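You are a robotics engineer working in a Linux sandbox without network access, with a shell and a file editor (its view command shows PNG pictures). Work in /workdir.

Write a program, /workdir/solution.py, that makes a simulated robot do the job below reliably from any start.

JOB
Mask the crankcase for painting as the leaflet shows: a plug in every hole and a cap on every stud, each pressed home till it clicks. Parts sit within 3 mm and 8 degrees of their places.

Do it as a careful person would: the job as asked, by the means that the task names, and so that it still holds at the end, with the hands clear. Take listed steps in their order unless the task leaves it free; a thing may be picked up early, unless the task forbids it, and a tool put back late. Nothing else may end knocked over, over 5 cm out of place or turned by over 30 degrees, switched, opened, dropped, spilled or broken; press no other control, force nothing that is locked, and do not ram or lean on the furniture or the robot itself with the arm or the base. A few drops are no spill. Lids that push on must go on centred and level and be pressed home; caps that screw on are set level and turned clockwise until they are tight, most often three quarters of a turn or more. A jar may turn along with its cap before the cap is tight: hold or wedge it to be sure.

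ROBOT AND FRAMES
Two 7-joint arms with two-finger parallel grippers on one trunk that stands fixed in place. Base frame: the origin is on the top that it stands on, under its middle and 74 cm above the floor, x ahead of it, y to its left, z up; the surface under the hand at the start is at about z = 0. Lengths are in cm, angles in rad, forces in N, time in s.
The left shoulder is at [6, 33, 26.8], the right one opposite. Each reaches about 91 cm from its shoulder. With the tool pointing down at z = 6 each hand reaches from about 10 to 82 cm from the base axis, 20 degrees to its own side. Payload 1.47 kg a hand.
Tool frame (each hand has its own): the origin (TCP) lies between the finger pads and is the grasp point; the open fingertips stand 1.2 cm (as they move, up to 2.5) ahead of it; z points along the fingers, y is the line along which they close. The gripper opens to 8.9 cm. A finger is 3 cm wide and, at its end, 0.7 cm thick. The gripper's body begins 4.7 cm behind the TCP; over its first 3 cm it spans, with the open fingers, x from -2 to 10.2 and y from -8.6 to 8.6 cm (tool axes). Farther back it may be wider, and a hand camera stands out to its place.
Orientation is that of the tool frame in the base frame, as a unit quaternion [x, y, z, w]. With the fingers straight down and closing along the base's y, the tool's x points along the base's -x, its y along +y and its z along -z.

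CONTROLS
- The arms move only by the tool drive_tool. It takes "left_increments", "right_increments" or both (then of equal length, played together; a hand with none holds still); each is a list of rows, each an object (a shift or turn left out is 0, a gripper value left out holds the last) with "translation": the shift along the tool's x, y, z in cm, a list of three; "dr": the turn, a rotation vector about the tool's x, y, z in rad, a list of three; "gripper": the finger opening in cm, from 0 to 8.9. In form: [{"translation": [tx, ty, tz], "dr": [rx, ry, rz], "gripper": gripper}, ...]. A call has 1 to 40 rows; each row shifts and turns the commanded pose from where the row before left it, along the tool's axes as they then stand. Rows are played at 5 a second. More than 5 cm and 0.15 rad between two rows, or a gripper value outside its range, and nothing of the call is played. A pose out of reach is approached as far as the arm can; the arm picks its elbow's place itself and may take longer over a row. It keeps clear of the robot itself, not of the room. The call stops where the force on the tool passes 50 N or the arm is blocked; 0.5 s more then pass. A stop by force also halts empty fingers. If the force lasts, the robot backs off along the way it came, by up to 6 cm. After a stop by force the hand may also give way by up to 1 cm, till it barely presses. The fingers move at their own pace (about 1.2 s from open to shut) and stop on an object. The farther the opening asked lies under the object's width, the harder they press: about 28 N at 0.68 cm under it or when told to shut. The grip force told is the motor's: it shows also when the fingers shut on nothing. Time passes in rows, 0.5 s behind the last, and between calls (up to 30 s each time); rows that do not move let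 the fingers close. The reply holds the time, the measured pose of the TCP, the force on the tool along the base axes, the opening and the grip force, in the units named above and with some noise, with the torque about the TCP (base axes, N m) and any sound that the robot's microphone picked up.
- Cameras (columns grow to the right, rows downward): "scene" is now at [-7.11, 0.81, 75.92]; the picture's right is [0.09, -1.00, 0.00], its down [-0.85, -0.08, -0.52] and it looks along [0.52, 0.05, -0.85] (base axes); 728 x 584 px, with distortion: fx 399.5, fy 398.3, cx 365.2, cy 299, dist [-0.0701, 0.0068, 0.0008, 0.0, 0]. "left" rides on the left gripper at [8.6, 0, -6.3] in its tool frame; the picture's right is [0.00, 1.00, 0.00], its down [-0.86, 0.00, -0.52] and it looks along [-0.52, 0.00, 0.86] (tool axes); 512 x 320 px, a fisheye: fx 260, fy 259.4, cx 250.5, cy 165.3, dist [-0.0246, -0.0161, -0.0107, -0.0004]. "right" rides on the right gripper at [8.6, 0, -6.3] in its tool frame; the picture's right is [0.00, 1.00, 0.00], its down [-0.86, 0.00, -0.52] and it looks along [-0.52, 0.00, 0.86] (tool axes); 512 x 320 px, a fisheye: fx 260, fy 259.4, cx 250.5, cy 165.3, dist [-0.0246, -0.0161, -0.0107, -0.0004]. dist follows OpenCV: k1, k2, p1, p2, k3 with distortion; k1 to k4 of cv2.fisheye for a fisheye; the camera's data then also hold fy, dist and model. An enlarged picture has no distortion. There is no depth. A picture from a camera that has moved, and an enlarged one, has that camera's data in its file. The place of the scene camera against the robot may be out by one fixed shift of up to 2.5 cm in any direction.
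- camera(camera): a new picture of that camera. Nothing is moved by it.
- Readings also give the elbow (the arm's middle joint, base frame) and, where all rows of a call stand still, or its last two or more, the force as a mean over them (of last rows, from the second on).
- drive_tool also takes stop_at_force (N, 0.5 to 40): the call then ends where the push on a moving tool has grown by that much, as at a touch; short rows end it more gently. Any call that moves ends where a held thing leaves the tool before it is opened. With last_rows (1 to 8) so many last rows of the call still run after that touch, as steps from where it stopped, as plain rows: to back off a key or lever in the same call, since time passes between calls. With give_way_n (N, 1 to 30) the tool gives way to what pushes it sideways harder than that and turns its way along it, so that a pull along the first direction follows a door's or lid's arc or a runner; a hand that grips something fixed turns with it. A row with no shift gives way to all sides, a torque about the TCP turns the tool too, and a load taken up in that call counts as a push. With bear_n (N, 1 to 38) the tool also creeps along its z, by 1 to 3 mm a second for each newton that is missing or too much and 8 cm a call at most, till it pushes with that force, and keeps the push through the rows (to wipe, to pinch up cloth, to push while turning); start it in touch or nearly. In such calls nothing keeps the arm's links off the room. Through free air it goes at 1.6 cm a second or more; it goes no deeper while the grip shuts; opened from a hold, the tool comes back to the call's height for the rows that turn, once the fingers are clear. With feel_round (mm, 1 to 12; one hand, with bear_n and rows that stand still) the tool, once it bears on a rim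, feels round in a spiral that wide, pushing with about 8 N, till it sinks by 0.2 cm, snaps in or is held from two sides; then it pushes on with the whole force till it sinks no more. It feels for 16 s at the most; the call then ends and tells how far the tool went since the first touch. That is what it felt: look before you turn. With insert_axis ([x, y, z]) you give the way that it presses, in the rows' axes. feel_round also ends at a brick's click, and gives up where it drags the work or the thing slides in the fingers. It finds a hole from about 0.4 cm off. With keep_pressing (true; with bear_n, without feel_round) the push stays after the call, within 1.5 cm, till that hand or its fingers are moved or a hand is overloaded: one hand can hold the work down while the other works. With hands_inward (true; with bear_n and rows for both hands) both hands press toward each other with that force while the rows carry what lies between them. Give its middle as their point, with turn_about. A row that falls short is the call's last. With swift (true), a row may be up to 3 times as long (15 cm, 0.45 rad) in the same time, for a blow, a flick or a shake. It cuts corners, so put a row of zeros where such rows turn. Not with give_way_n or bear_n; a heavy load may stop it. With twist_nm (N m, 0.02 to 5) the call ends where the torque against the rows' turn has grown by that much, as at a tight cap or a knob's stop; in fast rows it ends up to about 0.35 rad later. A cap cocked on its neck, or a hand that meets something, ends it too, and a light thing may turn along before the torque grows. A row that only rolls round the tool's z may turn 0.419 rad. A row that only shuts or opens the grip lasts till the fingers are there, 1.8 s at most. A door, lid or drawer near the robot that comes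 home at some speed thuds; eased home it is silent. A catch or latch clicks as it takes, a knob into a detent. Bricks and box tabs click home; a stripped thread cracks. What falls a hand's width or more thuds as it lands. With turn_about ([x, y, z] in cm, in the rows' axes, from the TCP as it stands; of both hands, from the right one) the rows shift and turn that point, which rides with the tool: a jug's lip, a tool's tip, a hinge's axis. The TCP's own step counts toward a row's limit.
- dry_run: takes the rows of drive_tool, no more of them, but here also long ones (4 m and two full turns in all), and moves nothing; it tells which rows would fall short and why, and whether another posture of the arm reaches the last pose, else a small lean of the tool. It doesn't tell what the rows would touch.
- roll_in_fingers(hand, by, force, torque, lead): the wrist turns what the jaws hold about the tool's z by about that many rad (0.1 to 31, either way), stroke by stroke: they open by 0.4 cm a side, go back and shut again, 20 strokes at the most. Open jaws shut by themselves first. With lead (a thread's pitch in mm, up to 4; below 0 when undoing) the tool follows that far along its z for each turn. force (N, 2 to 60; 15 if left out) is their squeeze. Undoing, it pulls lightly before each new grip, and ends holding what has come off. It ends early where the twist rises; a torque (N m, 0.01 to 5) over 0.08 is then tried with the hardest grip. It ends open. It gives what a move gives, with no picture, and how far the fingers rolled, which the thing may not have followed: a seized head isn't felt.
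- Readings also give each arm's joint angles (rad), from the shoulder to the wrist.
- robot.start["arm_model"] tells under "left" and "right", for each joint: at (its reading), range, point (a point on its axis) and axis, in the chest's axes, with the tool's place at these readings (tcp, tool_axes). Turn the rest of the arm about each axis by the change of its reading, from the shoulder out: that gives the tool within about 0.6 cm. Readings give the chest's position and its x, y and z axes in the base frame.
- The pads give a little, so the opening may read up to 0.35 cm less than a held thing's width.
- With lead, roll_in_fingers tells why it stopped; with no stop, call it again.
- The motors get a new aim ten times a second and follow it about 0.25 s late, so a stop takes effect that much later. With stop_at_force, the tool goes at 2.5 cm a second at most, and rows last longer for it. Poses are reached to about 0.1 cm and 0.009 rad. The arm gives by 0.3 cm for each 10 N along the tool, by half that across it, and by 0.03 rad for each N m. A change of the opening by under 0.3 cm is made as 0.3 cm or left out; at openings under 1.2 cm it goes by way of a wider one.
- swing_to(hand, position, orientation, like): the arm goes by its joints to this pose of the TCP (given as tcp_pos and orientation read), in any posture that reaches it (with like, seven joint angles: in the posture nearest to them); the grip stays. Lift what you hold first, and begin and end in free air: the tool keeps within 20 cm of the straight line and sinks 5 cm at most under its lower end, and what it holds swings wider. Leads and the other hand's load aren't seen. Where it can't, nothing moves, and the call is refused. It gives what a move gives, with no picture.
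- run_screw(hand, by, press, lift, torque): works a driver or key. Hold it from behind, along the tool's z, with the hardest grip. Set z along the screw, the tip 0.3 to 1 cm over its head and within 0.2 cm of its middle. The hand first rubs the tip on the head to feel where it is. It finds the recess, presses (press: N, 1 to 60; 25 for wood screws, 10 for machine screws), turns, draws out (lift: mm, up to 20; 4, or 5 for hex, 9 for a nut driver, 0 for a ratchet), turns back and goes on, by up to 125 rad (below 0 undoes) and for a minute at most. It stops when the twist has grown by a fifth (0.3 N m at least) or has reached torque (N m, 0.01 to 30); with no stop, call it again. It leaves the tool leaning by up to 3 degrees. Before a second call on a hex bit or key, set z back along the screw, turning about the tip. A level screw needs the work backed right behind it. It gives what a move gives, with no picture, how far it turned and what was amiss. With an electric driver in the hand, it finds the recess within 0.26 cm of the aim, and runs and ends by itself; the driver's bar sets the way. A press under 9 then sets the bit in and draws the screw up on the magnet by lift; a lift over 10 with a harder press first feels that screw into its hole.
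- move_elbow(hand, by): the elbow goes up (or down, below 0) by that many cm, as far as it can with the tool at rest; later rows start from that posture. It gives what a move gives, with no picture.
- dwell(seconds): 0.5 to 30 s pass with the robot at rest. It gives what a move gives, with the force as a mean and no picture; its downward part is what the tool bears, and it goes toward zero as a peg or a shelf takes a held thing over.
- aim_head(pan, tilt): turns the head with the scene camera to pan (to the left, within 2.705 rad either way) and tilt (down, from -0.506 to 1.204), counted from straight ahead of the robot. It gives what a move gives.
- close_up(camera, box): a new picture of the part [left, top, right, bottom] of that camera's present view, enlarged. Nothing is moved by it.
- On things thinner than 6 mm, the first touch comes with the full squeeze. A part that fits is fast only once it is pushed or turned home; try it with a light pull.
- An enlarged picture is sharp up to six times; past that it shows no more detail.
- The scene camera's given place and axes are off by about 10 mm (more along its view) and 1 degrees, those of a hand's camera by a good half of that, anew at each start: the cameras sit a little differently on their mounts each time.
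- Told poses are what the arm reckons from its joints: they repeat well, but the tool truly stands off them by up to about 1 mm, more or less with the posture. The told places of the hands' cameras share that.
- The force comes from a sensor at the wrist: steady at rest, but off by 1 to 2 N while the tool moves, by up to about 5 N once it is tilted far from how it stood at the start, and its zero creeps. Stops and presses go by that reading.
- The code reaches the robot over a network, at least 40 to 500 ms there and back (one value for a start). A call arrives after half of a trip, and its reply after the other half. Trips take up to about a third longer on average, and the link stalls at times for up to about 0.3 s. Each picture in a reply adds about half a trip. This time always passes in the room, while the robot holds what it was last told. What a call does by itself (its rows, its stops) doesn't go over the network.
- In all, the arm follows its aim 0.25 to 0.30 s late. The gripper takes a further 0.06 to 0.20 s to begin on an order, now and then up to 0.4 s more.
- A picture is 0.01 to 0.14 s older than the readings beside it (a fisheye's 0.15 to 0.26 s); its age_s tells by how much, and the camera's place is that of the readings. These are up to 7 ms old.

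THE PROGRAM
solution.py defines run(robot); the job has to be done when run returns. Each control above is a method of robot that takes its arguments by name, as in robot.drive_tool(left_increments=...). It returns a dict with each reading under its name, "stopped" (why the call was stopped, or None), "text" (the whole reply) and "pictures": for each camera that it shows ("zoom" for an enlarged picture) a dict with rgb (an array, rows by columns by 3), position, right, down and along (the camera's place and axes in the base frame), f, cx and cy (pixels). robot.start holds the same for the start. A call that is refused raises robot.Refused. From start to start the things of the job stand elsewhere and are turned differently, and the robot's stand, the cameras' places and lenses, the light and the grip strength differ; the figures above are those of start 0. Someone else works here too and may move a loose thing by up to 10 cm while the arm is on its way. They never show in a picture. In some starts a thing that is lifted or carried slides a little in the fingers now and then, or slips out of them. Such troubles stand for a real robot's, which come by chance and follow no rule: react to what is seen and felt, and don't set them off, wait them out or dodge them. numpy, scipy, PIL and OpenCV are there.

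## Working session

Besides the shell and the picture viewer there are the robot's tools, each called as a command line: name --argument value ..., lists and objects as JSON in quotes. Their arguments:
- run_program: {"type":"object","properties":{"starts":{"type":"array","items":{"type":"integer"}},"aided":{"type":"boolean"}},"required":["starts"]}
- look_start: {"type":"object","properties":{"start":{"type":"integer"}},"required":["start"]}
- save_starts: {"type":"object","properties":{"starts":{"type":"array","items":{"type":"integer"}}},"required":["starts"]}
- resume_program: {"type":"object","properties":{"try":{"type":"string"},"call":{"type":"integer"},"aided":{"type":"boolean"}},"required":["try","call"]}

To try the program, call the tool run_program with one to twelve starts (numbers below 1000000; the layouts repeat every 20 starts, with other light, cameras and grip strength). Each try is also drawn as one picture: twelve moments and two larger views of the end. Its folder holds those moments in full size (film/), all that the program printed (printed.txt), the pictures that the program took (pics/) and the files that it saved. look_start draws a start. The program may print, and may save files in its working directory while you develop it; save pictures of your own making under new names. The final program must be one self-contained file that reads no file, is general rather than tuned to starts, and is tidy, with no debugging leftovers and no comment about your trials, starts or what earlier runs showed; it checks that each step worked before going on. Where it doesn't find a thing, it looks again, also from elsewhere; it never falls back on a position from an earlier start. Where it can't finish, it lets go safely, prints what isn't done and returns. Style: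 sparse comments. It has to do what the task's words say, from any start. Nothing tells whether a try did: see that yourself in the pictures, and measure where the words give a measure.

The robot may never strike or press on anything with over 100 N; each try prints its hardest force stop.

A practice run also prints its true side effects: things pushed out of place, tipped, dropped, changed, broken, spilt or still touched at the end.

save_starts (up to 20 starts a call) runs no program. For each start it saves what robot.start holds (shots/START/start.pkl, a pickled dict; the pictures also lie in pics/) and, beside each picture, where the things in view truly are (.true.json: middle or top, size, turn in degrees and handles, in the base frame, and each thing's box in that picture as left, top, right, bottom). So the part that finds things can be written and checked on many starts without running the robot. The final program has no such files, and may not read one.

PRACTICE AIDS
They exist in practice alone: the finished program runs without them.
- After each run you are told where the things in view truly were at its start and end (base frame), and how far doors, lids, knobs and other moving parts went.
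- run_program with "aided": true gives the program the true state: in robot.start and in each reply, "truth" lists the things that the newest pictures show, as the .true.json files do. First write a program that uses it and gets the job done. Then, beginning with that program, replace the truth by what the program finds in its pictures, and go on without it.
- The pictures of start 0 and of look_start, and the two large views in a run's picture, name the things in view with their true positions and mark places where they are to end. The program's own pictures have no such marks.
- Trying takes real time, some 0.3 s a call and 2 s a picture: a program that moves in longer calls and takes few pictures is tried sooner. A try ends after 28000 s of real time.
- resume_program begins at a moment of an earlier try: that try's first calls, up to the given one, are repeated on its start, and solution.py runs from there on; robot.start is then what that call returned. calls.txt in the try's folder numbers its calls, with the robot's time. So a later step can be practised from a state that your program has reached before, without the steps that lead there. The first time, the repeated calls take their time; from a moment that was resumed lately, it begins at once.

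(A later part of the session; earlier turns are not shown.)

run_program --starts '[40,42,43,44,45,46,47,48,49,50,51,53]'

```text
start 40: the program ran to its end; ended at 1369 s after 878 calls; force stops 0; side effects: none; picture: runs/025_start40/film.png
truly, at the start (base frame, cm): small plug middle [50.5, 29.2, 1.9], turned -125.0 degrees; small plug middle [40.6, 19.2, 1.9], turned 118.0 degrees; small plug middle [43.2, 38.2, 1.9], turned -157.0 degrees; small plug middle [37.0, 23.5, 2.6], turned -90.0 degrees; small plug middle [46.2, 31.9, 1.9], turned -145.0 degrees; small plug middle [50.3, 16.7, 1.9], turned -66.0 degrees; small plug middle [49.9, 38.6, 1.9], turned -172.0 degrees; small plug middle [48.6, 10.5, 1.9], turned 145.0 degrees; medium plug middle [41.2, 32.7, 2.6], turned 59.0 degrees; medium plug middle [33.2, 38.5, 2.6], turned 61.0 degrees; large plug middle [35.4, -14.2, 2.6], turned -80.0 degrees; large plug middle [31.5, -20.9, 2.6], turned -46.0 degrees; wide plug middle [39.3, -34.5, 2.1], turned 37.0 degrees; stud cap middle [50.3, -7.3, 1.9], turned -113.0 degrees; stud cap middle [42.6, -26.2, 1.9], turned 166.0 degrees; stud cap middle [48.9, 5.0, 1.9], turned 128.0 degrees
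truly, at the end (base frame, cm): small plug middle [33.7, 15.3, 5.2], turned 3.0 degrees; small plug middle [41.4, 15.3, 5.2], turned 173.0 degrees; small plug middle [44.1, -3.6, 5.2], turned -32.0 degrees; small plug middle [45.3, 8.6, 5.2], turned -115.0 degrees; small plug middle [31.1, -3.6, 5.2], turned -161.0 degrees; small plug middle [34.6, -9.4, 5.2], turned -4.0 degrees; small plug middle [29.9, 8.6, 5.2], turned 50.0 degrees; small plug middle [40.5, -9.4, 5.2], turned -49.0 degrees; medium plug middle [33.8, 0.0, 5.3], turned 14.0 degrees; medium plug middle [40.2, -5.4, 5.3], turned 0.0 degrees; large plug middle [39.8, 0.0, 5.3], turned -80.0 degrees; large plug middle [35.4, -5.2, 5.3], turned -31.0 degrees; wide plug middle [37.6, 8.6, 5.3], turned 131.0 degrees; stud cap middle [34.0, 6.1, 6.1], turned 111.0 degrees; stud cap middle [41.2, 6.1, 6.1], turned -46.0 degrees; stud cap middle [34.0, 11.1, 6.1], turned -148.0 degrees
Every plug and cap is home.

start 42: the program ran to its end; ended at 1426 s after 985 calls; force stops 0; side effects: none; picture: runs/025_start42/film.png
truly, at the start (base frame, cm): small plug middle [29.9, 30.8, 1.9], turned 155.0 degrees; small plug middle [43.9, 4.7, 1.9], turned 126.0 degrees; small plug middle [30.6, 27.5, 1.9], turned -148.0 degrees; small plug middle [44.0, 9.8, 1.9], turned -63.0 degrees; small plug middle [42.5, 26.5, 1.9], turned -170.0 degrees; small plug middle [45.3, -5.0, 1.9], turned -103.0 degrees; small plug middle [45.8, 34.1, 1.9], turned -35.0 degrees; small plug middle [26.3, 14.7, 1.9], turned -53.0 degrees; medium plug middle [26.6, 27.0, 2.6], turned 166.0 degrees; medium plug middle [37.7, 36.1, 1.1], turned -177.0 degrees; large plug middle [29.9, -20.5, 2.6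], turned -19.0 degrees; large plug middle [45.3, -35.7, 2.6], turned 173.0 degrees; wide plug middle [37.6, -40.7, 1.4], turned -61.0 degrees; stud cap middle [34.3, -22.7, 1.9], turned 107.0 degrees; stud cap middle [37.4, -34.7, 1.9], turned 93.0 degrees; stud cap middle [46.4, -23.1, 1.9], turned -106.0 degrees
truly, at the end (base frame, cm): small plug middle [39.0, -8.6, 5.2], turned 82.0 degrees; small plug middle [35.5, -14.4, 5.2], turned -67.0 degrees; small plug middle [24.8, 3.6, 5.2], turned 64.0 degrees; small plug middle [28.7, 10.3, 5.2], turned 26.0 degrees; small plug middle [40.2, 3.6, 5.2], turned 113.0 degrees; small plug middle [29.6, -14.4, 5.2], turned -5.0 degrees; small plug middle [26.0, -8.6, 5.2], turned -26.0 degrees; small plug middle [36.4, 10.3, 5.2], turned 152.0 degrees; medium plug middle [28.7, -5.0, 5.3], turned 137.0 degrees; medium plug middle [35.1, -10.4, 5.3], turned -147.0 degrees; large plug middle [30.3, -10.2, 5.3], turned -4.0 degrees; large plug middle [34.7, -5.0, 5.3], turned -143.0 degrees; wide plug middle [32.5, 3.6, 5.3], turned 14.0 degrees; stud cap middle [28.9, 6.1, 6.1], turned 59.0 degrees; stud cap middle [36.1, 1.1, 6.1], turned -45.0 degrees; stud cap middle [36.1, 6.1, 6.1], turned -49.0 degrees
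Every plug and cap is home.

start 43: the program ran to its end; ended at 1359 s after 922 calls; force stops 0; side effects: none; picture: runs/025_start43/film.png
truly, at the start (base frame, cm): small plug middle [26.9, 32.6, 1.9], turned -15.0 degrees; small plug middle [38.3, 15.0, 1.9], turned -38.0 degrees; small plug middle [47.1, 29.3, 1.9], turned 148.0 degrees; small plug middle [32.0, 18.5, 2.6], turned -90.0 degrees; small plug middle [42.8, 26.8, 1.9], turned -79.0 degrees; small plug middle [26.8, 15.4, 1.9], turned -53.0 degrees; small plug middle [39.0, 29.6, 1.9], turned 25.0 degrees; small plug middle [45.5, -8.5, 1.9], turned -75.0 degrees; medium plug middle [30.6, 30.4, 2.6], turned -70.0 degrees; medium plug middle [45.0, 33.3, 2.6], turned -120.0 degrees; large plug middle [30.8, -19.3, 2.6], turned -145.0 degrees; large plug middle [41.0, -26.3, 2.6], turned -85.0 degrees; wide plug middle [31.1, -39.7, 2.0], turned -15.0 degrees; stud cap middle [45.6, -12.2, 2.0], turned -142.0 degrees; stud cap middle [38.2, -31.1, 2.0], turned 39.0 degrees; stud cap middle [46.8, -3.7, 2.0], turned -131.0 degrees
truly, at the end (base frame, cm): small plug middle [26.1, -8.6, 5.2], turned -29.0 degrees; small plug middle [29.6, -14.4, 5.2], turned -48.0 degrees; small plug middle [24.9, 3.6, 5.2], turned 65.0 degrees; small plug middle [40.3, 3.6, 5.2], turned -106.0 degrees; small plug middle [28.7, 10.3, 5.2], turned 4.0 degrees; small plug middle [36.4, 10.3, 5.2], turned 153.0 degrees; small plug middle [39.1, -8.6, 5.2], turned -115.0 degrees; small plug middle [35.5, -14.4, 5.2], turned -35.0 degrees; medium plug middle [28.8, -5.0, 5.3], turned -131.0 degrees; medium plug middle [35.2, -10.4, 5.3], turned 179.0 degrees; large plug middle [30.4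, -10.2, 5.3], turned -130.0 degrees; large plug middle [34.8, -5.0, 5.3], turned -40.0 degrees; wide plug middle [32.6, 3.6, 5.3], turned 75.0 degrees; stud cap middle [29.0, 6.1, 6.1], turned 168.0 degrees; stud cap middle [29.0, 1.1, 6.1], turned 68.0 degrees; stud cap middle [36.2, 6.1, 6.1], turned -56.0 degrees
Every plug and cap is home.

start 44: the program ran to its end; ended at 1621 s after 996 calls; force stops 0; side effects: none; picture: runs/025_start44/film.png
truly, at the start (base frame, cm): small plug middle [44.9, 21.5, 1.9], turned 10.0 degrees; small plug middle [33.0, 13.5, 2.6], turned -90.0 degrees; small plug middle [50.3, 33.0, 0.7], turned -76.0 degrees; small plug middle [35.6, 9.2, 1.9], turned 20.0 degrees; small plug middle [57.9, 17.4, 0.7], turned -38.0 degrees; small plug middle [41.0, 10.3, 1.9], turned 129.0 degrees; small plug middle [44.7, 26.8, 1.9], turned 161.0 degrees; small plug middle [41.0, 13.5, 2.6], turned -114.0 degrees; medium plug middle [34.9, 23.7, 2.6], turned 36.0 degrees; medium plug middle [40.8, 20.9, 2.6], turned 13.0 degrees; large plug middle [48.7, -24.0, 2.6], turned 70.0 degrees; large plug middle [39.6, -39.5, 2.6], turned -161.0 degrees; wide plug middle [47.3, -31.3, 2.6], turned -4.0 degrees; stud cap middle [48.4, -6.9, 2.0], turned 17.0 degrees; stud cap middle [34.8, -41.7, 2.0], turned 33.0 degrees; stud cap middle [48.3, -15.5, 2.0], turned 32.0 degrees
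truly, at the end (base frame, cm): small plug middle [29.9, -1.4, 5.2], turned 67.0 degrees; small plug middle [44.1, -13.5, 5.2], turned -124.0 degrees; small plug middle [34.7, -19.3, 5.2], turned -158.0 degrees; small plug middle [41.4, 5.3, 5.2], turned 180.0 degrees; small plug middle [40.6, -19.3, 5.2], turned -107.0 degrees; small plug middle [33.7, 5.3, 5.2], turned 144.0 degrees; small plug middle [31.1, -13.6, 5.2], turned 81.0 degrees; small plug middle [45.3, -1.3, 5.2], turned -127.0 degrees; medium plug middle [40.2, -15.3, 5.3], turned -8.0 degrees; medium plug middle [33.8, -10.0, 5.3], turned -33.0 degrees; large plug middle [35.4, -15.2, 5.3], turned 85.0 degrees; large plug middle [39.8, -9.9, 5.3], turned -123.0 degrees; wide plug middle [37.6, -1.3, 5.3], turned 44.0 degrees; stud cap middle [41.2, 1.2, 6.1], turned -97.0 degrees; stud cap middle [34.0, -3.9, 6.1], turned -165.0 degrees; stud cap middle [34.0, 1.2, 6.1], turned 177.0 degrees
Trying again: stopped (left hand): the held thing left the tool; the commanded pose is now the measured one
Every plug and cap is home.

start 45: the program ran to its end; ended at 1422 s after 1084 calls; force stops 0; side effects: none; picture: runs/025_start45/film.png
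truly, at the start (base frame, cm): small plug middle [36.6, 33.6, 1.9], turned 75.0 degrees; small plug middle [44.7, 1.6, 1.9], turned 34.0 degrees; small plug middle [44.3, 22.5, 1.9], turned -77.0 degrees; small plug middle [28.1, 14.9, 1.9], turned -159.0 degrees; small plug middle [28.4, 30.8, 1.9], turned -9.0 degrees; small plug middle [44.5, -4.4, 1.9], turned -169.0 degrees; small plug middle [32.0, 32.2, 1.9], turned 28.0 degrees; small plug middle [44.8, 12.3, 1.9], turned 25.0 degrees; medium plug middle [41.6, 33.1, 2.6], turned -78.0 degrees; medium plug middle [45.8, 27.2, 2.6], turned -123.0 degrees; large plug middle [28.5, -22.5, 2.6], turned -90.0 degrees; large plug middle [35.7, -24.3, 2.6], turned 63.0 degrees; wide plug middle [42.8, -34.6, 2.6], turned 13.0 degrees; stud cap middle [32.7, -18.1, 2.0], turned 33.0 degrees; stud cap middle [45.5, -29.1, 2.0], turned 36.0 degrees; stud cap middle [43.4, -18.2, 2.0], turned 60.0 degrees
truly, at the end (base frame, cm): small plug middle [26.1, -8.6, 5.2], turned -4.0 degrees; small plug middle [28.7, 10.3, 5.2], turned 114.0 degrees; small plug middle [29.6, -14.3, 5.2], turned -53.0 degrees; small plug middle [24.9, 3.6, 5.2], turned 61.0 degrees; small plug middle [40.3, 3.7, 5.2], turned 93.0 degrees; small plug middle [35.5, -14.3, 5.2], turned -41.0 degrees; small plug middle [39.1, -8.5, 5.2], turned -94.0 degrees; small plug middle [36.4, 10.3, 5.2], turned 176.0 degrees; medium plug middle [35.2, -10.4, 5.3], turned -138.0 degrees; medium plug middle [28.8, -5.0, 5.3], turned -167.0 degrees; large plug middle [34.8, -5.0, 5.3], turned -45.0 degrees; large plug middle [30.4, -10.2, 5.3], turned 93.0 degrees; wide plug middle [32.6, 3.6, 5.3], turned 73.0 degrees; stud cap middle [32.5, -17.8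, 1.9], turned 123.0 degrees; stud cap middle [29.0, 1.1, 6.1], turned 136.0 degrees; stud cap middle [36.2, 6.2, 6.1], turned 99.0 degrees
Trying again: out of reach
Trying again: out of reach
Trying again: out of reach
Trying again: out of reach
Trying again: its end is not to be seen
Trying again: out of reach
Trying again: its end is not to be seen
Trying again: out of reach
Trying again: out of reach
Trying again: out of reach
Trying again: out of reach
Trying again: out of reach
Trying again: its end is not to be seen
Trying again: out of reach
Not fitted: 1 x stud cap

start 46: the program ran to its end; ended at 1612 s after 1038 calls; force stops 0; side effects: none; picture: runs/025_start46/film.png
truly, at the start (base frame, cm): small plug middle [53.3, 31.5, 1.2], turned 0.0 degrees; small plug middle [43.8, 14.7, 1.9], turned 68.0 degrees; small plug middle [37.8, 33.1, 1.9], turned -130.0 degrees; small plug middle [49.1, 18.6, 1.9], turned -160.0 degrees; small plug middle [41.8, 26.3, 1.9], turned -10.0 degrees; small plug middle [49.9, 9.6, 1.9], turned -10.0 degrees; small plug middle [46.1, 26.3, 1.9], turned -102.0 degrees; small plug middle [36.4, 14.1, 1.9], turned -119.0 degrees; medium plug middle [35.1, 28.5, 2.6], turned 18.0 degrees; medium plug middle [31.7, 36.3, 1.1], turned -176.0 degrees; large plug middle [35.3, -20.7, 2.6], turned -179.0 degrees; large plug middle [40.6, -35.1, 2.6], turned 107.0 degrees; wide plug middle [42.1, -42.8, 1.4], turned 14.0 degrees; stud cap middle [48.7, -19.4, 2.0], turned -178.0 degrees; stud cap middle [49.0, -26.0, 2.0], turned 170.0 degrees; stud cap middle [49.3, -11.1, 2.0], turned -178.0 degrees
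truly, at the end (base frame, cm): small plug middle [44.1, -8.6, 5.2], turned -34.0 degrees; small plug middle [33.7, 10.3, 5.2], turned 74.0 degrees; small plug middle [31.1, -8.6, 5.2], turned -30.0 degrees; small plug middle [34.6, -14.4, 5.2], turned -4.0 degrees; small plug middle [29.9, 3.6, 5.2], turned 63.0 degrees; small plug middle [40.5, -14.4, 5.2], turned -18.0 degrees; small plug middle [45.3, 3.6, 5.2], turned 159.0 degrees; small plug middle [41.4, 10.3, 5.2], turned 41.0 degrees; medium plug middle [33.8, -5.0, 5.3], turned -25.0 degrees; medium plug middle [40.2, -10.4, 5.3], turned -21.0 degrees; large plug middle [35.4, -10.2, 5.3], turned -164.0 degrees; large plug middle [39.8, -5.0, 5.3], turned 151.0 degrees; wide plug middle [37.6, 3.6, 5.3], turned 74.0 degrees; stud cap middle [34.0, 6.2, 6.1], turned -178.0 degrees; stud cap middle [34.0, 1.1, 6.1], turned 170.0 degrees; stud cap middle [41.2, 6.2, 6.1], turned -31.0 degrees
Trying again: the small plug has been moved
Every plug and cap is home.

start 47: the program ran to its end; ended at 1658 s after 997 calls; force stops 0; side effects: none; picture: runs/025_start47/film.png
truly, at the start (base frame, cm): small plug middle [34.3, 29.4, 1.9], turned 8.0 degrees; small plug middle [43.5, 3.5, 1.9], turned -105.0 degrees; small plug middle [46.8, 24.9, 1.9], turned 79.0 degrees; small plug middle [43.3, 18.6, 1.9], turned 75.0 degrees; small plug middle [26.9, 27.7, 1.9], turned -137.0 degrees; small plug middle [40.1, 14.8, 1.9], turned 27.0 degrees; small plug middle [36.8, 25.7, 1.9], turned 178.0 degrees; small plug middle [46.9, 3.8, 1.9], turned -26.0 degrees; medium plug middle [46.1, 30.3, 2.6], turned -94.0 degrees; medium plug middle [28.7, 36.5, 1.1], turned 23.0 degrees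; large plug middle [36.3, -19.0, 2.6], turned 154.0 degrees; large plug middle [32.0, -32.5, 2.6], turned 65.0 degrees; wide plug middle [47.3, -35.2, 2.6], turned -150.0 degrees; stud cap middle [44.0, -3.5, 2.0], turned 130.0 degrees; stud cap middle [35.4, -42.4, 0.8], turned -87.0 degrees; stud cap middle [38.6, -23.9, 2.0], turned 151.0 degrees
truly, at the end (base frame, cm): small plug middle [24.9, 3.6, 5.2], turned 87.0 degrees; small plug middle [35.5, -14.4, 5.2], turned -43.0 degrees; small plug middle [28.7, 10.3, 5.2], turned 26.0 degrees; small plug middle [36.4, 10.3, 5.2], turned 173.0 degrees; small plug middle [26.1, -8.6, 5.2], turned -86.0 degrees; small plug middle [39.1, -8.6, 5.2], turned -36.0 degrees; small plug middle [40.3, 3.6, 5.2], turned 93.0 degrees; small plug middle [29.6, -14.4, 5.2], turned -25.0 degrees; medium plug middle [28.8, -5.0, 5.3], turned -140.0 degrees; medium plug middle [35.2, -10.4, 5.3], turned -42.0 degrees; large plug middle [34.8, -5.0, 5.3], turned 169.0 degrees; large plug middle [30.4, -10.2, 5.3], turned 110.0 degrees; wide plug middle [32.6, 3.6, 5.3], turned -90.0 degrees; stud cap middle [29.0, 6.1, 6.1], turned 90.0 degrees; stud cap middle [36.2, 1.1, 6.1], turned -44.0 degrees; stud cap middle [29.0, 1.1, 6.1], turned -58.0 degrees
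Every plug and cap is home.

start 48: the program ran to its end; ended at 1218 s after 878 calls; force stops 0; side effects: none; picture: runs/025_start48/film.png
truly, at the start (base frame, cm): small plug middle [53.4, 17.1, 1.2], turned -7.0 degrees; small plug middle [36.9, 4.4, 1.9], turned 132.0 degrees; small plug middle [47.9, 19.6, 1.9], turned 17.0 degrees; small plug middle [37.0, 8.5, 2.6], turned -90.0 degrees; small plug middle [37.0, 12.6, 2.6], turned -180.0 degrees; small plug middle [43.3, 4.8, 1.9], turned -2.0 degrees; small plug middle [33.9, 23.7, 1.9], turned -25.0 degrees; small plug middle [48.7, 0.8, 1.9], turned -6.0 degrees; medium plug middle [49.8, 10.3, 2.6], turned -55.0 degrees; medium plug middle [38.0, 22.8, 2.6], turned -146.0 degrees; large plug middle [31.0, -29.1, 2.6], turned 140.0 degrees; large plug middle [40.9, -37.7, 2.6], turned 163.0 degrees; wide plug middle [31.3, -42.8, 2.6], turned -82.0 degrees; stud cap middle [50.4, -29.2, 1.9], turned 32.0 degrees; stud cap middle [35.9, -50.6, 0.7], turned -88.0 degrees; stud cap middle [51.9, 1.1, 1.9], turned -2.0 degrees
truly, at the end (base frame, cm): small plug middle [29.8, -6.4, 5.2], turned -132.0 degrees; small plug middle [41.4, 0.3, 5.2], turned 176.0 degrees; small plug middle [31.0, -18.6, 5.2], turned 140.0 degrees; small plug middle [45.2, -6.4, 5.2], turned -107.0 degrees; small plug middle [44.1, -18.6, 5.2], turned 145.0 degrees; small plug middle [40.5, -24.4, 5.2], turned -71.0 degrees; small plug middle [34.6, -24.4, 5.2], turned -161.0 degrees; small plug middle [33.7, 0.3, 5.2], turned 26.0 degrees; medium plug middle [40.2, -20.4, 5.3], turned -85.0 degrees; medium plug middle [33.8, -15.0, 5.3], turned 169.0 degrees; large plug middle [35.4,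 -20.2, 5.3], turned 155.0 degrees; large plug middle [39.8, -15.0, 5.3], turned -167.0 degrees; wide plug middle [37.5, -6.4, 5.3], turned -23.0 degrees; stud cap middle [41.1, -3.9, 6.1], turned 66.0 degrees; stud cap middle [41.1, -8.9, 6.1], turned 105.0 degrees; stud cap middle [33.9, -3.9, 6.1], turned 101.0 degrees
Trying again: the fingers did not get the stud cap
Every plug and cap is home.

start 49: the program ran to its end; ended at 1449 s after 936 calls; force stops 0; side effects: none; picture: runs/025_start49/film.png
truly, at the start (base frame, cm): small plug middle [28.9, 21.1, 1.9], turned 80.0 degrees; small plug middle [43.4, 7.4, 1.9], turned -21.0 degrees; small plug middle [44.9, 12.4, 1.9], turned -117.0 degrees; small plug middle [44.5, 3.6, 1.9], turned -2.0 degrees; small plug middle [31.0, 16.2, 1.9], turned 52.0 degrees; small plug middle [46.7, 8.6, 1.9], turned -138.0 degrees; small plug middle [35.7, 20.5, 1.9], turned -88.0 degrees; small plug middle [26.4, 4.7, 1.9], turned 79.0 degrees; medium plug middle [46.3, 18.2, 2.6], turned -25.0 degrees; medium plug middle [36.4, 15.8, 2.6], turned 94.0 degrees; large plug middle [44.0, -33.2, 2.6], turned -52.0 degrees; large plug middle [30.9, -41.9, 2.6], turned 89.0 degrees; wide plug middle [29.2, -50.0, 1.5], turned -180.0 degrees; stud cap middle [46.1, -14.7, 2.0], turned 116.0 degrees; stud cap middle [35.7, -49.3, 0.8], turned -12.0 degrees; stud cap middle [31.6, -28.7, 2.0], turned 129.0 degrees
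truly, at the end (base frame, cm): small plug middle [26.1, -18.6, 5.2], turned -25.0 degrees; small plug middle [28.7, 0.3, 5.2], turned 49.0 degrees; small plug middle [29.6, -24.4, 5.2], turned -4.0 degrees; small plug middle [35.5, -24.4, 5.2], turned -62.0 degrees; small plug middle [40.3, -6.4, 5.2], turned 92.0 degrees; small plug middle [24.9, -6.4, 5.2], turned 85.0 degrees; small plug middle [39.1, -18.6, 5.2], turned 101.0 degrees; small plug middle [36.4, 0.3, 5.2], turned 155.0 degrees; medium plug middle [35.2, -20.4, 5.3], turned -70.0 degrees; medium plug middle [28.8, -15.0, 5.3], turned 51.0 degrees; large plug middle [30.4, -20.2, 5.3], turned -22.0 degrees; large plug middle [34.8, -15.0, 5.3], turned 119.0 degrees; wide plug middle [32.6, -6.4, 5.3], turned -100.0 degrees; stud cap middle [29.0, -3.8, 6.1], turned 96.0 degrees; stud cap middle [36.2, -8.9, 6.1], turned -47.0 degrees; stud cap middle [29.0, -8.9, 6.1], turned 156.0 degrees
Every plug and cap is home.

start 50: the program ran to its end; ended at 1434 s after 1026 calls; force stops 0; side effects: none; picture: runs/025_start50/film.png
truly, at the start (base frame, cm): small plug middle [36.9, 36.2, 0.7], turned 95.0 degrees; small plug middle [28.5, 14.3, 1.9], turned 32.0 degrees; small plug middle [29.1, 31.2, 1.9], turned -46.0 degrees; small plug middle [32.0, 18.5, 2.6], turned -90.0 degrees; small plug middle [50.0, 31.5, 0.7], turned -45.0 degrees; small plug middle [43.5, 12.5, 1.9], turned -108.0 degrees; small plug middle [39.4, 28.9, 1.9], turned -76.0 degrees; small plug middle [35.0, 14.5, 1.9], turned 126.0 degrees; medium plug middle [33.2, 27.2, 2.6], turned 93.0 degrees; medium plug middle [45.0, 24.1, 2.6], turned 147.0 degrees; large plug middle [45.6, 1.0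, 2.6], turned 103.0 degrees; large plug middle [34.0, -42.6, 1.4], turned -111.0 degrees; wide plug middle [26.4, -36.7, 2.6], turned -110.0 degrees; stud cap middle [26.6, -20.6, 2.0], turned -15.0 degrees; stud cap middle [36.2, -30.9, 2.0], turned -168.0 degrees; stud cap middle [43.8, 7.3, 2.0], turned 159.0 degrees
truly, at the end (base frame, cm): small plug middle [24.9, 3.6, 5.2], turned -111.0 degrees; small plug middle [26.1, -8.6, 5.2], turned -22.0 degrees; small plug middle [36.4, 10.3, 5.2], turned 56.0 degrees; small plug middle [40.3, 3.6, 5.2], turned -96.0 degrees; small plug middle [29.6, -14.4, 5.2], turned -164.0 degrees; small plug middle [28.7, 10.3, 5.2], turned 88.0 degrees; small plug middle [39.1, -8.6, 5.2], turned -148.0 degrees; small plug middle [35.5, -14.4, 5.2], turned -48.0 degrees; medium plug middle [35.2, -10.4, 5.3], turned 34.0 degrees; medium plug middle [28.8, -5.0, 5.3], turned 102.0 degrees; large plug middle [34.8, -5.0, 5.3], turned 103.0 degrees; large plug middle [30.4, -10.2, 5.3], turned -36.0 degrees; wide plug middle [32.6, 3.6, 5.3], turned -50.0 degrees; stud cap middle [36.2, 6.1, 6.1], turned -56.0 degrees; stud cap middle [36.2, 1.1, 6.1], turned -77.0 degrees; stud cap middle [29.0, 6.1, 6.1], turned 119.0 degrees
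Trying again: the fingers did not get the small plug
Trying again: the small plug has been moved
Trying again: the fingers did not get the small plug
Every plug and cap is home.

start 51: the program ran to its end; ended at 1583 s after 1008 calls; force stops 0; side effects: none; picture: runs/025_start51/film.png
truly, at the start (base frame, cm): small plug middle [29.0, 29.1, 1.9], turned -179.0 degrees; small plug middle [26.6, 15.2, 1.9], turned 153.0 degrees; small plug middle [44.9, 21.6, 1.9], turned 147.0 degrees; small plug middle [30.7, 14.0, 1.9], turned -134.0 degrees; small plug middle [40.0, 26.7, 1.9], turned -170.0 degrees; small plug middle [36.0, 18.5, 2.6], turned -90.0 degrees; small plug middle [46.1, 32.8, 1.9], turned -160.0 degrees; small plug middle [46.8, 18.0, 1.9], turned -97.0 degrees; medium plug middle [41.0, 33.4, 2.6], turned -72.0 degrees; medium plug middle [33.3, 30.1, 2.6], turned 12.0 degrees; large plug middle [45.0, -4.4, 2.6], turned 66.0 degrees; large plug middle [34.4, -40.3, 1.4], turned 63.0 degrees; wide plug middle [42.3, -37.7, 2.6], turned -57.0 degrees; stud cap middle [41.9, -20.4, 2.0], turned -72.0 degrees; stud cap middle [30.6, -25.0, 2.0], turned -32.0 degrees; stud cap middle [45.1, 1.4, 2.0], turned 51.0 degrees
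truly, at the end (base frame, cm): small plug middle [39.1, -8.6, 5.2], turned -92.0 degrees; small plug middle [29.6, -14.3, 5.2], turned -48.0 degrees; small plug middle [28.7, 10.3, 5.2], turned 31.0 degrees; small plug middle [35.5, -14.3, 5.2], turned -54.0 degrees; small plug middle [24.9, 3.6, 5.2], turned 89.0 degrees; small plug middle [40.3, 3.6, 5.2], turned -118.0 degrees; small plug middle [26.1, -8.6, 5.2], turned -3.0 degrees; small plug middle [36.4, 10.3, 5.2], turned -180.0 degrees; medium plug middle [35.2, -10.4, 5.3], turned -132.0 degrees; medium plug middle [28.8, -5.0, 5.3], turned -47.0 degrees; large plug middle [34.8, -5.0, 5.3], turned 66.0 degrees; large plug middle [30.4, -10.2, 5.3], turned 122.0 degrees; wide plug middle [32.6, 3.6, 5.3], turned 3.0 degrees; stud cap middle [36.2, 6.2, 6.1], turned -16.0 degrees; stud cap middle [36.2, 1.1, 6.1], turned -74.0 degrees; stud cap middle [29.0, 6.2, 6.1], turned 123.0 degrees
Every plug and cap is home.

start 53: the program ran to its end; ended at 1602 s after 1099 calls; force stops 0; side effects: none; picture: runs/025_start53/film.png
truly, at the start (base frame, cm): small plug middle [48.4, 25.4, 1.9], turned -133.0 degrees; small plug middle [36.5, 8.9, 1.9], turned -81.0 degrees; small plug middle [48.4, 20.6, 1.9], turned 180.0 degrees; small plug middle [40.5, 9.9, 1.9], turned 24.0 degrees; small plug middle [32.8, 21.1, 1.9], turned 90.0 degrees; small plug middle [50.4, -6.1, 1.9], turned -126.0 degrees; small plug middle [56.2, 28.3, 0.7], turned 171.0 degrees; small plug middle [49.8, 10.4, 1.9], turned -101.0 degrees; medium plug middle [40.7, 21.7, 2.6], turned 116.0 degrees; medium plug middle [31.5, 28.0, 2.6], turned 130.0 degrees; large plug middle [33.5, -27.5,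 2.6], turned -90.0 degrees; large plug middle [30.9, -38.9, 2.6], turned 163.0 degrees; wide plug middle [39.3, -38.1, 2.6], turned -137.0 degrees; stud cap middle [44.8, -26.0, 2.0], turned -27.0 degrees; stud cap middle [49.2, -33.8, 2.0], turned -119.0 degrees; stud cap middle [35.7, -22.8, 2.0], turned 178.0 degrees
truly, at the end (base frame, cm): small plug middle [45.2, -1.4, 5.2], turned -89.0 degrees; small plug middle [33.7, 5.3, 5.2], turned 105.0 degrees; small plug middle [29.8, -1.4, 5.2], turned 90.0 degrees; small plug middle [34.6, -19.4, 5.2], turned -48.0 degrees; small plug middle [31.1, -13.6, 5.2], turned 62.0 degrees; small plug middle [41.4, 5.3, 5.2], turned 177.0 degrees; small plug middle [44.1, -13.6, 5.2], turned 155.0 degrees; small plug middle [40.5, -19.4, 5.2], turned -65.0 degrees; medium plug middle [33.8, -10.0, 5.3], turned 71.0 degrees; medium plug middle [40.2, -15.4, 5.3], turned 70.0 degrees; large plug middle [39.8, -10.0, 5.3], turned -60.0 degrees; large plug middle [35.4, -15.2, 5.3], turned -167.0 degrees; wide plug middle [37.5, -1.4, 5.3], turned -77.0 degrees; stud cap middle [33.9, 1.1, 6.1], turned 86.0 degrees; stud cap middle [33.9, -3.9, 6.1], turned 160.0 degrees; stud cap middle [35.7, -22.9, 1.9], turned -93.0 degrees
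Trying again: the fingers did not get the small plug
Trying again: out of reach
Trying again: out of reach
Trying again: the fingers did not get the stud cap
Trying again: out of reach
Trying again: out of reach
Trying again: out of reach
Trying again: out of reach
Trying again: out of reach
Trying again: out of reach
Trying again: out of reach
Trying again: out of reach
Trying again: out of reach
Trying again: out of reach
Trying again: out of reach
Not fitted: 1 x stud cap
```

```bash
cd /workdir; ls runs/025_start45 runs/025_start45/pics | head -30; ls runs/025_start45/pics | tail -50; tail -120 runs/025_start45/calls.txt | cut -c1-200 | head -60; cat w/show.py; cat src/x_debug.py
```

```text
runs/025_start45:
calls.txt
film
film.png
pics
printed.txt
solution.py

runs/025_start45/pics:
000_left.json
000_left.png
000_right.json
000_right.png
000_scene.json
000_scene.png
001_right.json
001_right.png
002_left.json
002_left.png
013_zoom.json
013_zoom.png
019_zoom.json
019_zoom.png
023_zoom.json
023_zoom.png
026_zoom.json
026_zoom.png
031_zoom.json
031_zoom.png
035_zoom.json
880_zoom.json
880_zoom.png
883_zoom.json
883_zoom.png
889_zoom.json
889_zoom.png
912_zoom.json
912_zoom.png
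913_zoom.json
913_zoom.png
914_zoom.json
914_zoom.png
919_zoom.json
919_zoom.png
922_zoom.json
922_zoom.png
925_zoom.json
925_zoom.png
932_zoom.json
932_zoom.png
962_zoom.json
962_zoom.png
963_zoom.json
963_zoom.png
964_zoom.json
964_zoom.png
968_zoom.json
968_zoom.png
972_zoom.json
972_zoom.png
975_zoom.json
975_zoom.png
976_zoom.json
976_zoom.png
977_zoom.json
977_zoom.png
981_zoom.json
981_zoom.png
984_zoom.json
984_zoom.png
987_zoom.json
987_zoom.png
988_zoom.json
988_zoom.png
989_zoom.json
989_zoom.png
994_zoom.json
994_zoom.png
998_zoom.json
998_zoom.png
965 1296.7 s swing_to
966 1296.7 s close_up
967 1296.8 s close_up
968 1296.9 s close_up
969 1298.7 s swing_to
970 1300.9 s swing_to
971 1302.2 s swing_to
972 1303.3 s dwell
973 1303.3 s close_up
974 1305.1 s swing_to
975 1306.2 s dwell
976 1306.2 s close_up
977 1308.2 s swing_to
978 1310.4 s swing_to
979 1311.7 s swing_to
980 1311.7 s close_up
981 1311.8 s close_up
982 1311.9 s close_up
983 1313.9 s swing_to
984 1315.4 s swing_to
985 1316.4 s dwell
986 1316.5 s close_up
987 1318.0 s swing_to
988 1319.3 s swing_to
989 1320.3 s dwell
990 1320.4 s close_up
991 1322.4 s swing_to
992 1324.0 s swing_to
993 1324.0 s close_up
994 1324.1 s close_up
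995 1324.2 s close_up
996 1326.9 s swing_to
997 1328.4 s swing_to
998 1329.5 s dwell
999 1329.5 s close_up
1000 1331.8 s swing_to
1001 1333.1 s swing_to
1002 1334.2 s dwell
1003 1334.2 s close_up
1004 1336.2 s swing_to
1005 1337.7 s swing_to
1006 1337.8 s close_up
1007 1337.9 s close_up
1008 1338.0 s close_up
1009 1340.6 s swing_to
1010 1342.1 s swing_to
1011 1344.2 s swing_to
1012 1345.3 s dwell
1013 1345.4 s close_up
1014 1347.2 s swing_to
1015 1348.3 s dwell
1016 1348.3 s close_up
1017 1350.2 s swing_to
1018 1352.2 s swing_to
1019 1353.5 s swing_to
1020 1355.6 s swing_to
1021 1355.6 s close_up
1022 1355.7 s close_up
1023 1355.8 s close_up
1024 1357.9 s swing_to
import sys,glob,json,numpy as np,cv2
sys.path.insert(0,'/workdir/w')
def files(run):
    d=f'/workdir/runs/{run}'
    calls=[int(l.split()[0]) for l in open(d+'/calls.txt') if 'close_up' in l]
    fs=sorted(glob.glob(d+'/pics/*zoom.png'),key=lambda f:int(f.split('/')[-1].split('_')[0]))
    return dict(zip(calls[-len(fs):],fs))
def pic(f):
    d=json.load(open(f[:-4]+'.json')); d['rgb']=cv2.imread(f)[...,::-1].copy(); return d
def view(f,mount=np.eye(4),z=2.5):
    from final import View
    p=pic(f); e,a=np.array(p['position']),np.array(p['along']); return View(p,mount,e+a*(z-e[2])/a[2])
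def sheet(ims,cols,size,out='/workdir/w/m.png'):
    ims=[cv2.resize(i,(size,size),interpolation=cv2.INTER_AREA) for i in ims]
    while len(ims)%cols: ims.append(ims[0]*0)
    cv2.imwrite(out,np.vstack([np.hstack(ims[i:i+cols]) for i in range(0,len(ims),cols)]))
if __name__=='__main__':
    run,cols,size,kind=sys.argv[1],int(sys.argv[2]),int(sys.argv[3]),int(sys.argv[4]); F=files(run); ims=[]
    for a in sys.argv[5:]:
        back=a.count('-'); c=int(a.strip('-')); c=[k for k in F if k<=c][-1-back]
        im=cv2.imread(F[c])
        if kind>=0:
            from final import View,KINDS
            f=view(F[c]).field(KINDS[kind]); im[np.abs(f)<.7]=(255,255,0)
        cv2.putText(im,str(c),(5,28),0,1,(255,0,255),2); ims.append(im)
    sheet(ims,cols,size)


# ---- development only
import time, pickle, os, traceback
np.set_printoptions(precision=2, suppress=True, linewidth=250)
LOG = open('log.txt', 'w', buffering=1); T0 = time.time(); CALLS = [0]; TRUTH = [[]]; VIEWS = []
def log(*a): print(f'[{CALLS[0]} {time.time()-T0:.0f}]', *a, file=LOG)
def pdesc(p):
    if p is None: return 'None'
    a = p.T[:3, 2]
    s = f'{p.kind.name} {p.middle} tilt {np.degrees(p.tilt):.0f} az {np.degrees(np.arctan2(a[1], a[0])):.0f} e {p.error if p.error is None else round(p.error,3)}'
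    ts = [t for t in TRUTH[0] if t['name'] == p.kind.name]
    if ts:
        t = min(ts, key=lambda t: np.linalg.norm(t['centre'] - p.middle))
        s += f' | dtrue {p.middle - t["centre"]} tilt {t.get("tilt")}'
    return s
def odesc(o):
    a = o.G[:3, 2]
    return f'cost {o.cost:.2f} ang {np.degrees(np.arctan2(a[0], a[2])):.0f} G {o.G[:3,3]} w {o.width:.1f}/{o.opening:.1f} tool {o.tool[:3,3]} z {o.tool[:3,2]} q {o.q}'
class Proxy:
    def __init__(s, r): s.r = r; s.start = r.start; s.Refused = r.Refused
    def __getattr__(s, n):
        f = getattr(s.r, n)
        def g(**k):
            CALLS[0] += 1
            try: r = f(**k)
            except s.Refused as e: log('REFUSED', n, e); raise
            t = r.get('truth')
            if t and n == 'close_up': TRUTH[0] = t if isinstance(t, list) else t['things']
            heard = [l for l in r['text'].split('\n') if l and not l.startswith(('stopped in', 'stops so far', 'left j', 'right j', 'left_', 'right_', 'chest', 'head', 'clock', 'truth', 'zoom', 'picture'))] if n in ('drive_tool', 'swing_to', 'dwell') else []
            if n == 'drive_tool':
                h = 'left' if 'left_increments' in k else 'right'
                log('  drive', h[0], len(k[h + '_increments']), {a: b for a, b in k.items() if 'incr' not in a and a != 'insert_axis'}, np.array(r[h + '_tcp_pos']), 'F', np.array(r[h + '_ft_force']), 'w', r[h + '_grip_width'], r[h + '_grasp_force'], (r['stopped'] or '')[:75], heard or '')
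            elif r.get('stopped') or heard: log('  ', n, r['stopped'], heard)
            return r
        return g
def wrap(cls, name, pre=None, post=None):
    f = getattr(cls, name)
    def g(s, *a, **k):
        t = time.process_time()
        if pre: pre(s, *a)
        try: r = f(s, *a, **k)
        except Trouble as e: log(name, 'TROUBLE', e); raise
        if post: post(s, r, time.process_time() - t, *a)
        return r
    setattr(cls, name, g)
def save(job, *a):
    d = {k: v for k, v in job.__dict__.items() if k in ('case', 'board', 'half', 'leaflet', 'mount', 'lens', 'stages', 'setbacks', 'blanks')}
    d['hands'] = [(h.mount, h.case) for h in job.hands]
    d['parts'] = [[(KINDS.index(p.kind), p.T, p.error) for p in ps] for ps in (job.loose, job.seated)]
    d['open'] = [job.open_seats[k] for k in KINDS]
    d['solids'] = [[(s.T, s.z0, s.z1, [c.cell_contents for c in s.plan.__closure__ or ()], s.plan.__qualname__) for s in ss] for ss in (job.floors, job.bounds)]
    pickle.dump(d, open(f'state_{CALLS[0]}.pkl', 'wb'))
def load(job, f):
    d = pickle.load(open(f, 'rb'))
    for h, (m, c) in zip(job.hands, d.pop('hands')): h.mount, h.case = m, c
    job.loose, job.seated = [[Part(KINDS[k], T, e) for k, T, e in ps] for ps in d.pop('parts')]
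    job.open_seats = dict(zip(KINDS, d.pop('open')))
    fl, bo = [[box(T, c[1], c[0]) for T, z0, z1, c, n in ss if n.startswith('box') and not (z1 == CASE_FLOOR + 0.35)] for ss in d.pop('solids')]
    job.__dict__.update(d); job.snaps = len(job.seated); job.rack = fl[2:]; job.bounds = bo; job.move_case(np.eye(4)); job.last_view = job.overviews()[1]
wrap(Job, 'fill_one', lambda s, k: log('==== fill', k.name, 'clock', s.state['clock']))
wrap(Cell, 'calibrate_hand', None, lambda s, r, t, h: log('calibrated', h.side, h.case[:3, 3], rotvec(h.case) * 100, h.mount[:3, 3], f'{t:.1f}s'))
wrap(Cell, 'set_up', None, lambda s, r, t: log('set up', s.board[:2, 3], s.half, s.mount[:3, 3], s.floors[-1].T[:3, 3], f'{t:.1f}s'))
wrap(Cell, 'survey', None, lambda s, r, t: (save(s), log('survey', f'{t:.1f}s', ' '.join(f'{p.kind.name[:2]}({p.middle[0]:.1f},{p.middle[1]:.1f})' for p in s.loose))))
wrap(Cell, 'inspect', None, lambda s, r, t, h, k, p: log('inspect', h.side, p, f'{t:.1f}s', pdesc(r), *['\n      ' + pdesc(x) for x in s.loose if x.error is not None and x is not r]))
wrap(Job, 'plan', None, lambda s, r, t, *a: log('plan', 'ROUGH' if a[2].slack > 1 else '', f'{t:.1f}s', *(['\n      ' + odesc(o) for o in r] if r else ['none'])))
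wrap(Job, 'slide_plan', None, lambda s, r, t, *a: log('slide plan', f'{t:.1f}s', r and (r[1][:3, 3], r[1][:3, 2], r[2])))
_carry = Job.carry
def carry(s, hand, move, goal):
    _carry(s, hand, move, goal)
    if TRUTH[0] and np.ndim(goal) == 1:
        T = hand.pose @ hand.held.T
        close_up(hand.robot, hand.side, hand.lens, hand.pose @ hand.seat, hand.mount, apply(T, hand.held.kind.middle), 6)
        log('HELD', pdesc(Part(hand.held.kind, T)))
Job.carry = carry
_fc = follow_case
def follow_case(a, b, case):
    r = _fc(a, b, case); d = inverse(case) @ r; log(f'FOLLOW {d[0,3]:.3f} {d[1,3]:.3f} {rotvec(d)[2]*10:.3f}', 'SAME' if r is case else ''); return r
_sc = shows_colour
def shows_colour(v, p):
    r = _sc(v, p)
    if not r: log('MISSING', pdesc(p))
    return r
wrap(Job, 'insert', lambda s, h, w: log('insert level', (w.tool @ w.G @ inverse(h.held.T))[:3, 3]))
_rw = right_way_round
def right_way_round(cap, view):
    r = _rw(cap, view); mouth = end_on(cap, view.T[:3, 3]) > 0
    circle = np.array([heading(a) for a in np.arange(24) * np.pi / 12])
    i, o = (np.median(sample(view.grey, view.project(apply(cap.T, r * circle + Z * CAP.length * mouth)))) for r in (0.2, 0.57))
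    log(f'MOUTH end_on {end_on(cap, view.T[:3, 3]):.2f} ratio {i/o:.2f} flipped {r is not cap}'); return r
wrap(Hand, 'travel', None, lambda s, r, t, *q: log('  travel', s.side[0], s.pose[:3, 3], f'{t:.1f}s'))
_fit = fit_part
def fit_part(kind, T, views, *a, **k):
    r = _fit(kind, T, views, *a, **k)
    if len(views) == 1: log('  single fit', pdesc(r), 'moved', r.middle - apply(T, kind.middle))
    return r
_fr = fit_rack
def fit_rack(views, T):
    r = _fr(views, T); log('RACK', len(views), r and (r[0].T[:3, 3], (r[0].T - T)[:3, 3], rotvec(r[0].T)[2] - rotvec(T)[2])); return r
wrap(Job, 'press', lambda s, h, p: log('PRESS', pdesc(p)), lambda s, r, t, *a: log('PRESSED', r))
_run = run
def run(robot):
    try:
        if os.path.exists('/workdir/resume.txt'):
            f = open('/workdir/resume.txt').read().strip()
            CALLS[0] = int(f.split('_')[-1][:-4]) - 2
            Job.set_up = lambda s: load(s, f)
            first = pickle.load(open('/workdir/shots/%s/start.pkl' % f.split('start')[1].split('/')[0], 'rb'))
            robot.start = {**first, **robot.dwell(seconds=0.5), 'pictures': first['pictures'], 'arm_model': first['arm_model']}
        if os.path.exists('/workdir/hook.py'): exec(open('/workdir/hook.py').read(), globals())
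        _run(Proxy(robot))
    except Exception: log(traceback.format_exc()); raise
    log('END')
```

View /workdir/runs/025_start45/film.png

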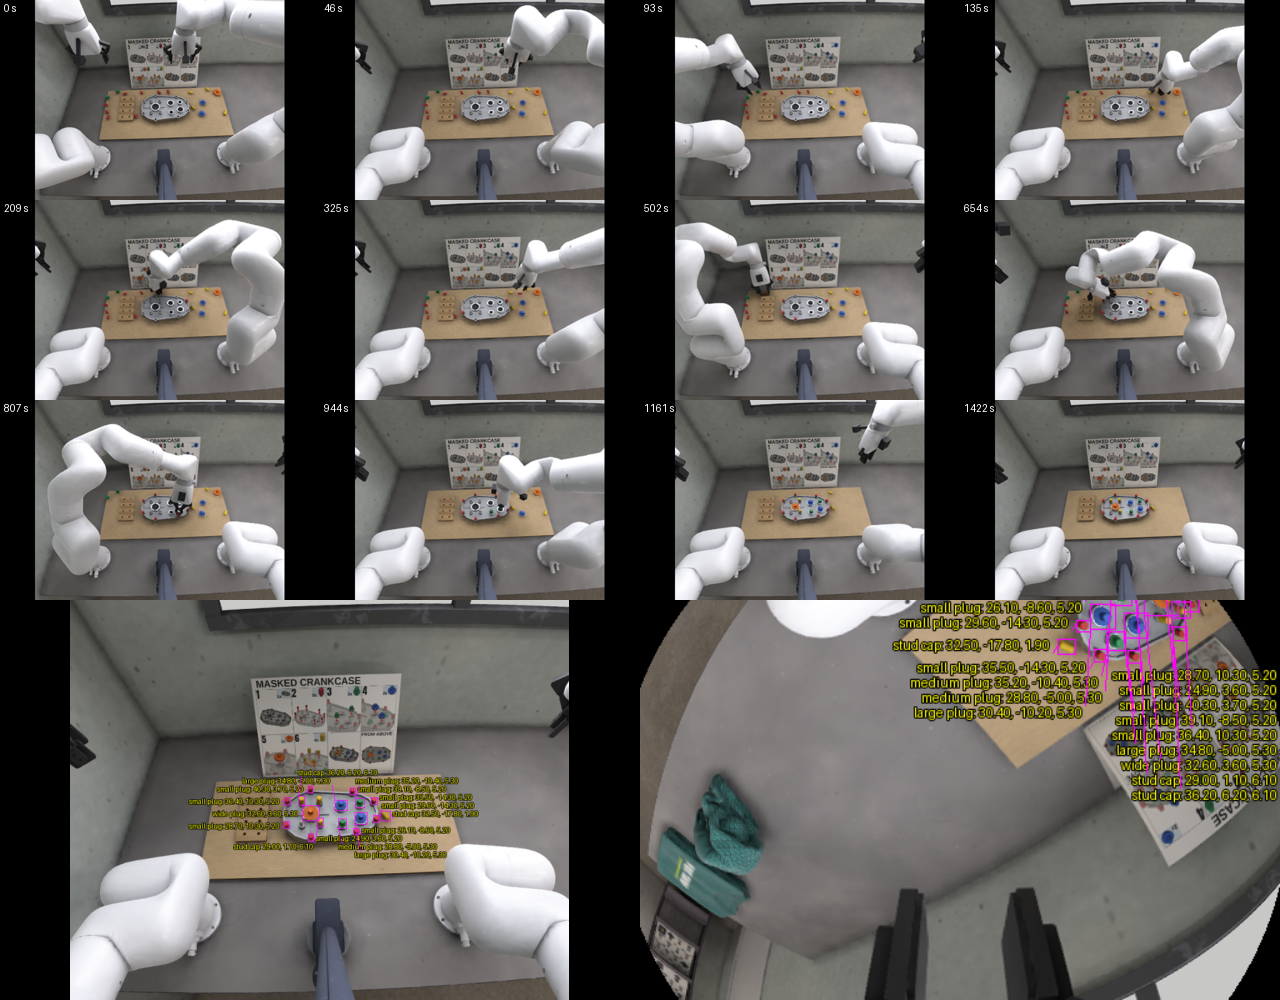

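```bash
cd /workdir/w; cat mock.py; cat st.py; ls; ls ../shots; ls ../runs | tr '\n' ' '; ls ../runs/024_start33 | head -50
```

```text
import sys,pickle,time
sys.path.insert(0,'/workdir/w')
from final import *
np.set_printoptions(precision=2,suppress=True,linewidth=220)
class Mock:
    class Refused(Exception): pass
    def __init__(s,n):
        s.start=pickle.load(open(f'/workdir/shots/{n}/start.pkl','rb')); s.s=dict(s.start); s.n=0
    def camera(s,camera): return s.start
    def swing_to(s,hand,position,orientation,like):
        s.n+=1; s.s=dict(s.s); s.s.update({hand+'_tcp_pos':position,hand+'_orientation':orientation,hand+'_joint angles':like}); return s.s
import pickle,sys,glob,numpy as np,cv2
sys.path.insert(0,'/workdir/w')
from final import *
from show import files,pic,sheet,view
np.set_printoptions(precision=2, suppress=True, linewidth=250)
def state(run,call=None):
    fs=sorted(glob.glob(f'/workdir/runs/{run}/state_*.pkl'),key=lambda f:int(f.split('_')[-1][:-4]))
    f=fs[0] if call is None else [f for f in fs if int(f.split('_')[-1][:-4])<=call][-1]
    return pickle.load(open(f,'rb'))
def boxes(d):
    return [(T,c[1],c[0]) for ss in d['solids'] for T,z0,z1,c,n in ss if n.startswith('box') and z1 in (BOARD_TOP,RACK_TOP) or n.startswith('box') and z0==-8]
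def load(job,d):
    d=dict(d)
    for h, (m, c) in zip(job.hands, d.pop('hands')): h.mount, h.case = m, c
    job.loose, job.seated = [[Part(KINDS[k], T, e) for k, T, e in ps] for ps in d.pop('parts')]
    job.open_seats = dict(zip(KINDS, d.pop('open')))
    fl, bo = [[box(T, c[1], c[0]) for T, z0, z1, c, n in ss if n.startswith('box') and not (z1 == CASE_FLOOR + 0.35)] for ss in d.pop('solids')]
    job.__dict__.update(d); job.rack=fl[2:]; job.bounds = bo; job.move_case(np.eye(4))
def overlay(run,call,side):
    d=state(run,call); F=files(run); p=pic(F[call]); v=View(p,d['hands'][side][0]); im=p['rgb'][...,::-1].copy()
    for T,lo,hi in boxes(d):
        c=[(lo[0],lo[1]),(hi[0],lo[1]),(hi[0],hi[1]),(lo[0],hi[1]),(lo[0],lo[1])]
        for a,b in zip(c,c[1:]):
            P=apply(T,np.linspace((*a,hi[2]),(*b,hi[2]),400)); P=P[apply(inverse(v.T),P)[:,2]>2]
            for q in v.project(P):
                if v.shows(q): cv2.circle(im,tuple(q.round().astype(int).tolist()),1,(255,255,0),-1)
    cv2.putText(im,f'{call} {v.scale(np.array([*v.T[:2,3],0])+v.T[:3,2]*0):.0f}',(5,28),0,1,(255,0,255),2)
    return im
if __name__=='__main__':
    sheet([overlay('016_start2',210,0),overlay('016_start2',206,0)]+[overlay('016_start12',c,1) for c in (335,344,182,186)],3,520)
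    d=state('016_start2'); print(d['board'],d['half'],boxes(d)[-1])
ba.py
ba0.pkl
ba1.pkl
ba2.pkl
ba2.py
cam.py
carve.pkl
carve.py
col.py
dev.py
fin.py
final.py
final_before_wrap.py
fits.pkl
grid0.png
grid1.png
grip.py
hook_rare.py
kin.py
m.png
m1.png
m2.png
mock.py
mont.py
ovl.py
room.pkl
room.py
s9cam.pkl
show.py
src_v1
src_v2
src_v3
st.py
sum.sh
t1.py
t2.py
t20.py
t21.py
t22.py
t23.py
t24.py
t25.py
t26.py
t27.py
t28.py
t29.py
t3.py
t30.py
t31.py
t32.py
t33.py
t34.py
t35.py
t36.py
t37.py
t4.py
t5.py
t6.py
t7.py
t8.py
wrap.py
0
1
10
11
12
13
14
15
16
17
18
19
2
3
4
5
6
7
8
9
002_start1 003_start1 004_start1 005_start1 006_start9 007_start3 008_start15 009_start15 010_start15 011_start15 012_start18 012_start6 013_start0 014_start0 015_start0 015_start6 016_start12 016_start17 016_start18 016_start2 016_start3 016_start8 017_start1 017_start10 017_start11 017_start12 017_start13 017_start14 017_start16 017_start19 017_start2 017_start4 017_start5 017_start7 018_start1 019_start1 020_start1 021_start20 021_start21 021_start22 021_start23 021_start24 021_start25 021_start26 021_start27 021_start29 021_start32 021_start35 021_start38 022_start21 022_start26 022_start3 022_start38 023_start21 023_start26 023_start3 024_start28 024_start30 024_start31 024_start33 024_start34 024_start36 024_start37 024_start39 024_start41 024_start52 024_start55 024_start62 025_start40 025_start42 025_start43 025_start44 025_start45 025_start46 025_start47 025_start48 025_start49 025_start50 025_start51 025_start53 calls.txt
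film
film.png
log.txt
pics
printed.txt
solution.py
state_1026.pkl
state_146.pkl
state_185.pkl
state_249.pkl
state_310.pkl
state_375.pkl
state_443.pkl
state_481.pkl
state_545.pkl
state_582.pkl
state_624.pkl
state_660.pkl
state_695.pkl
state_732.pkl
state_778.pkl
state_83.pkl
state_844.pkl
state_910.pkl
state_922.pkl
state_952.pkl
```

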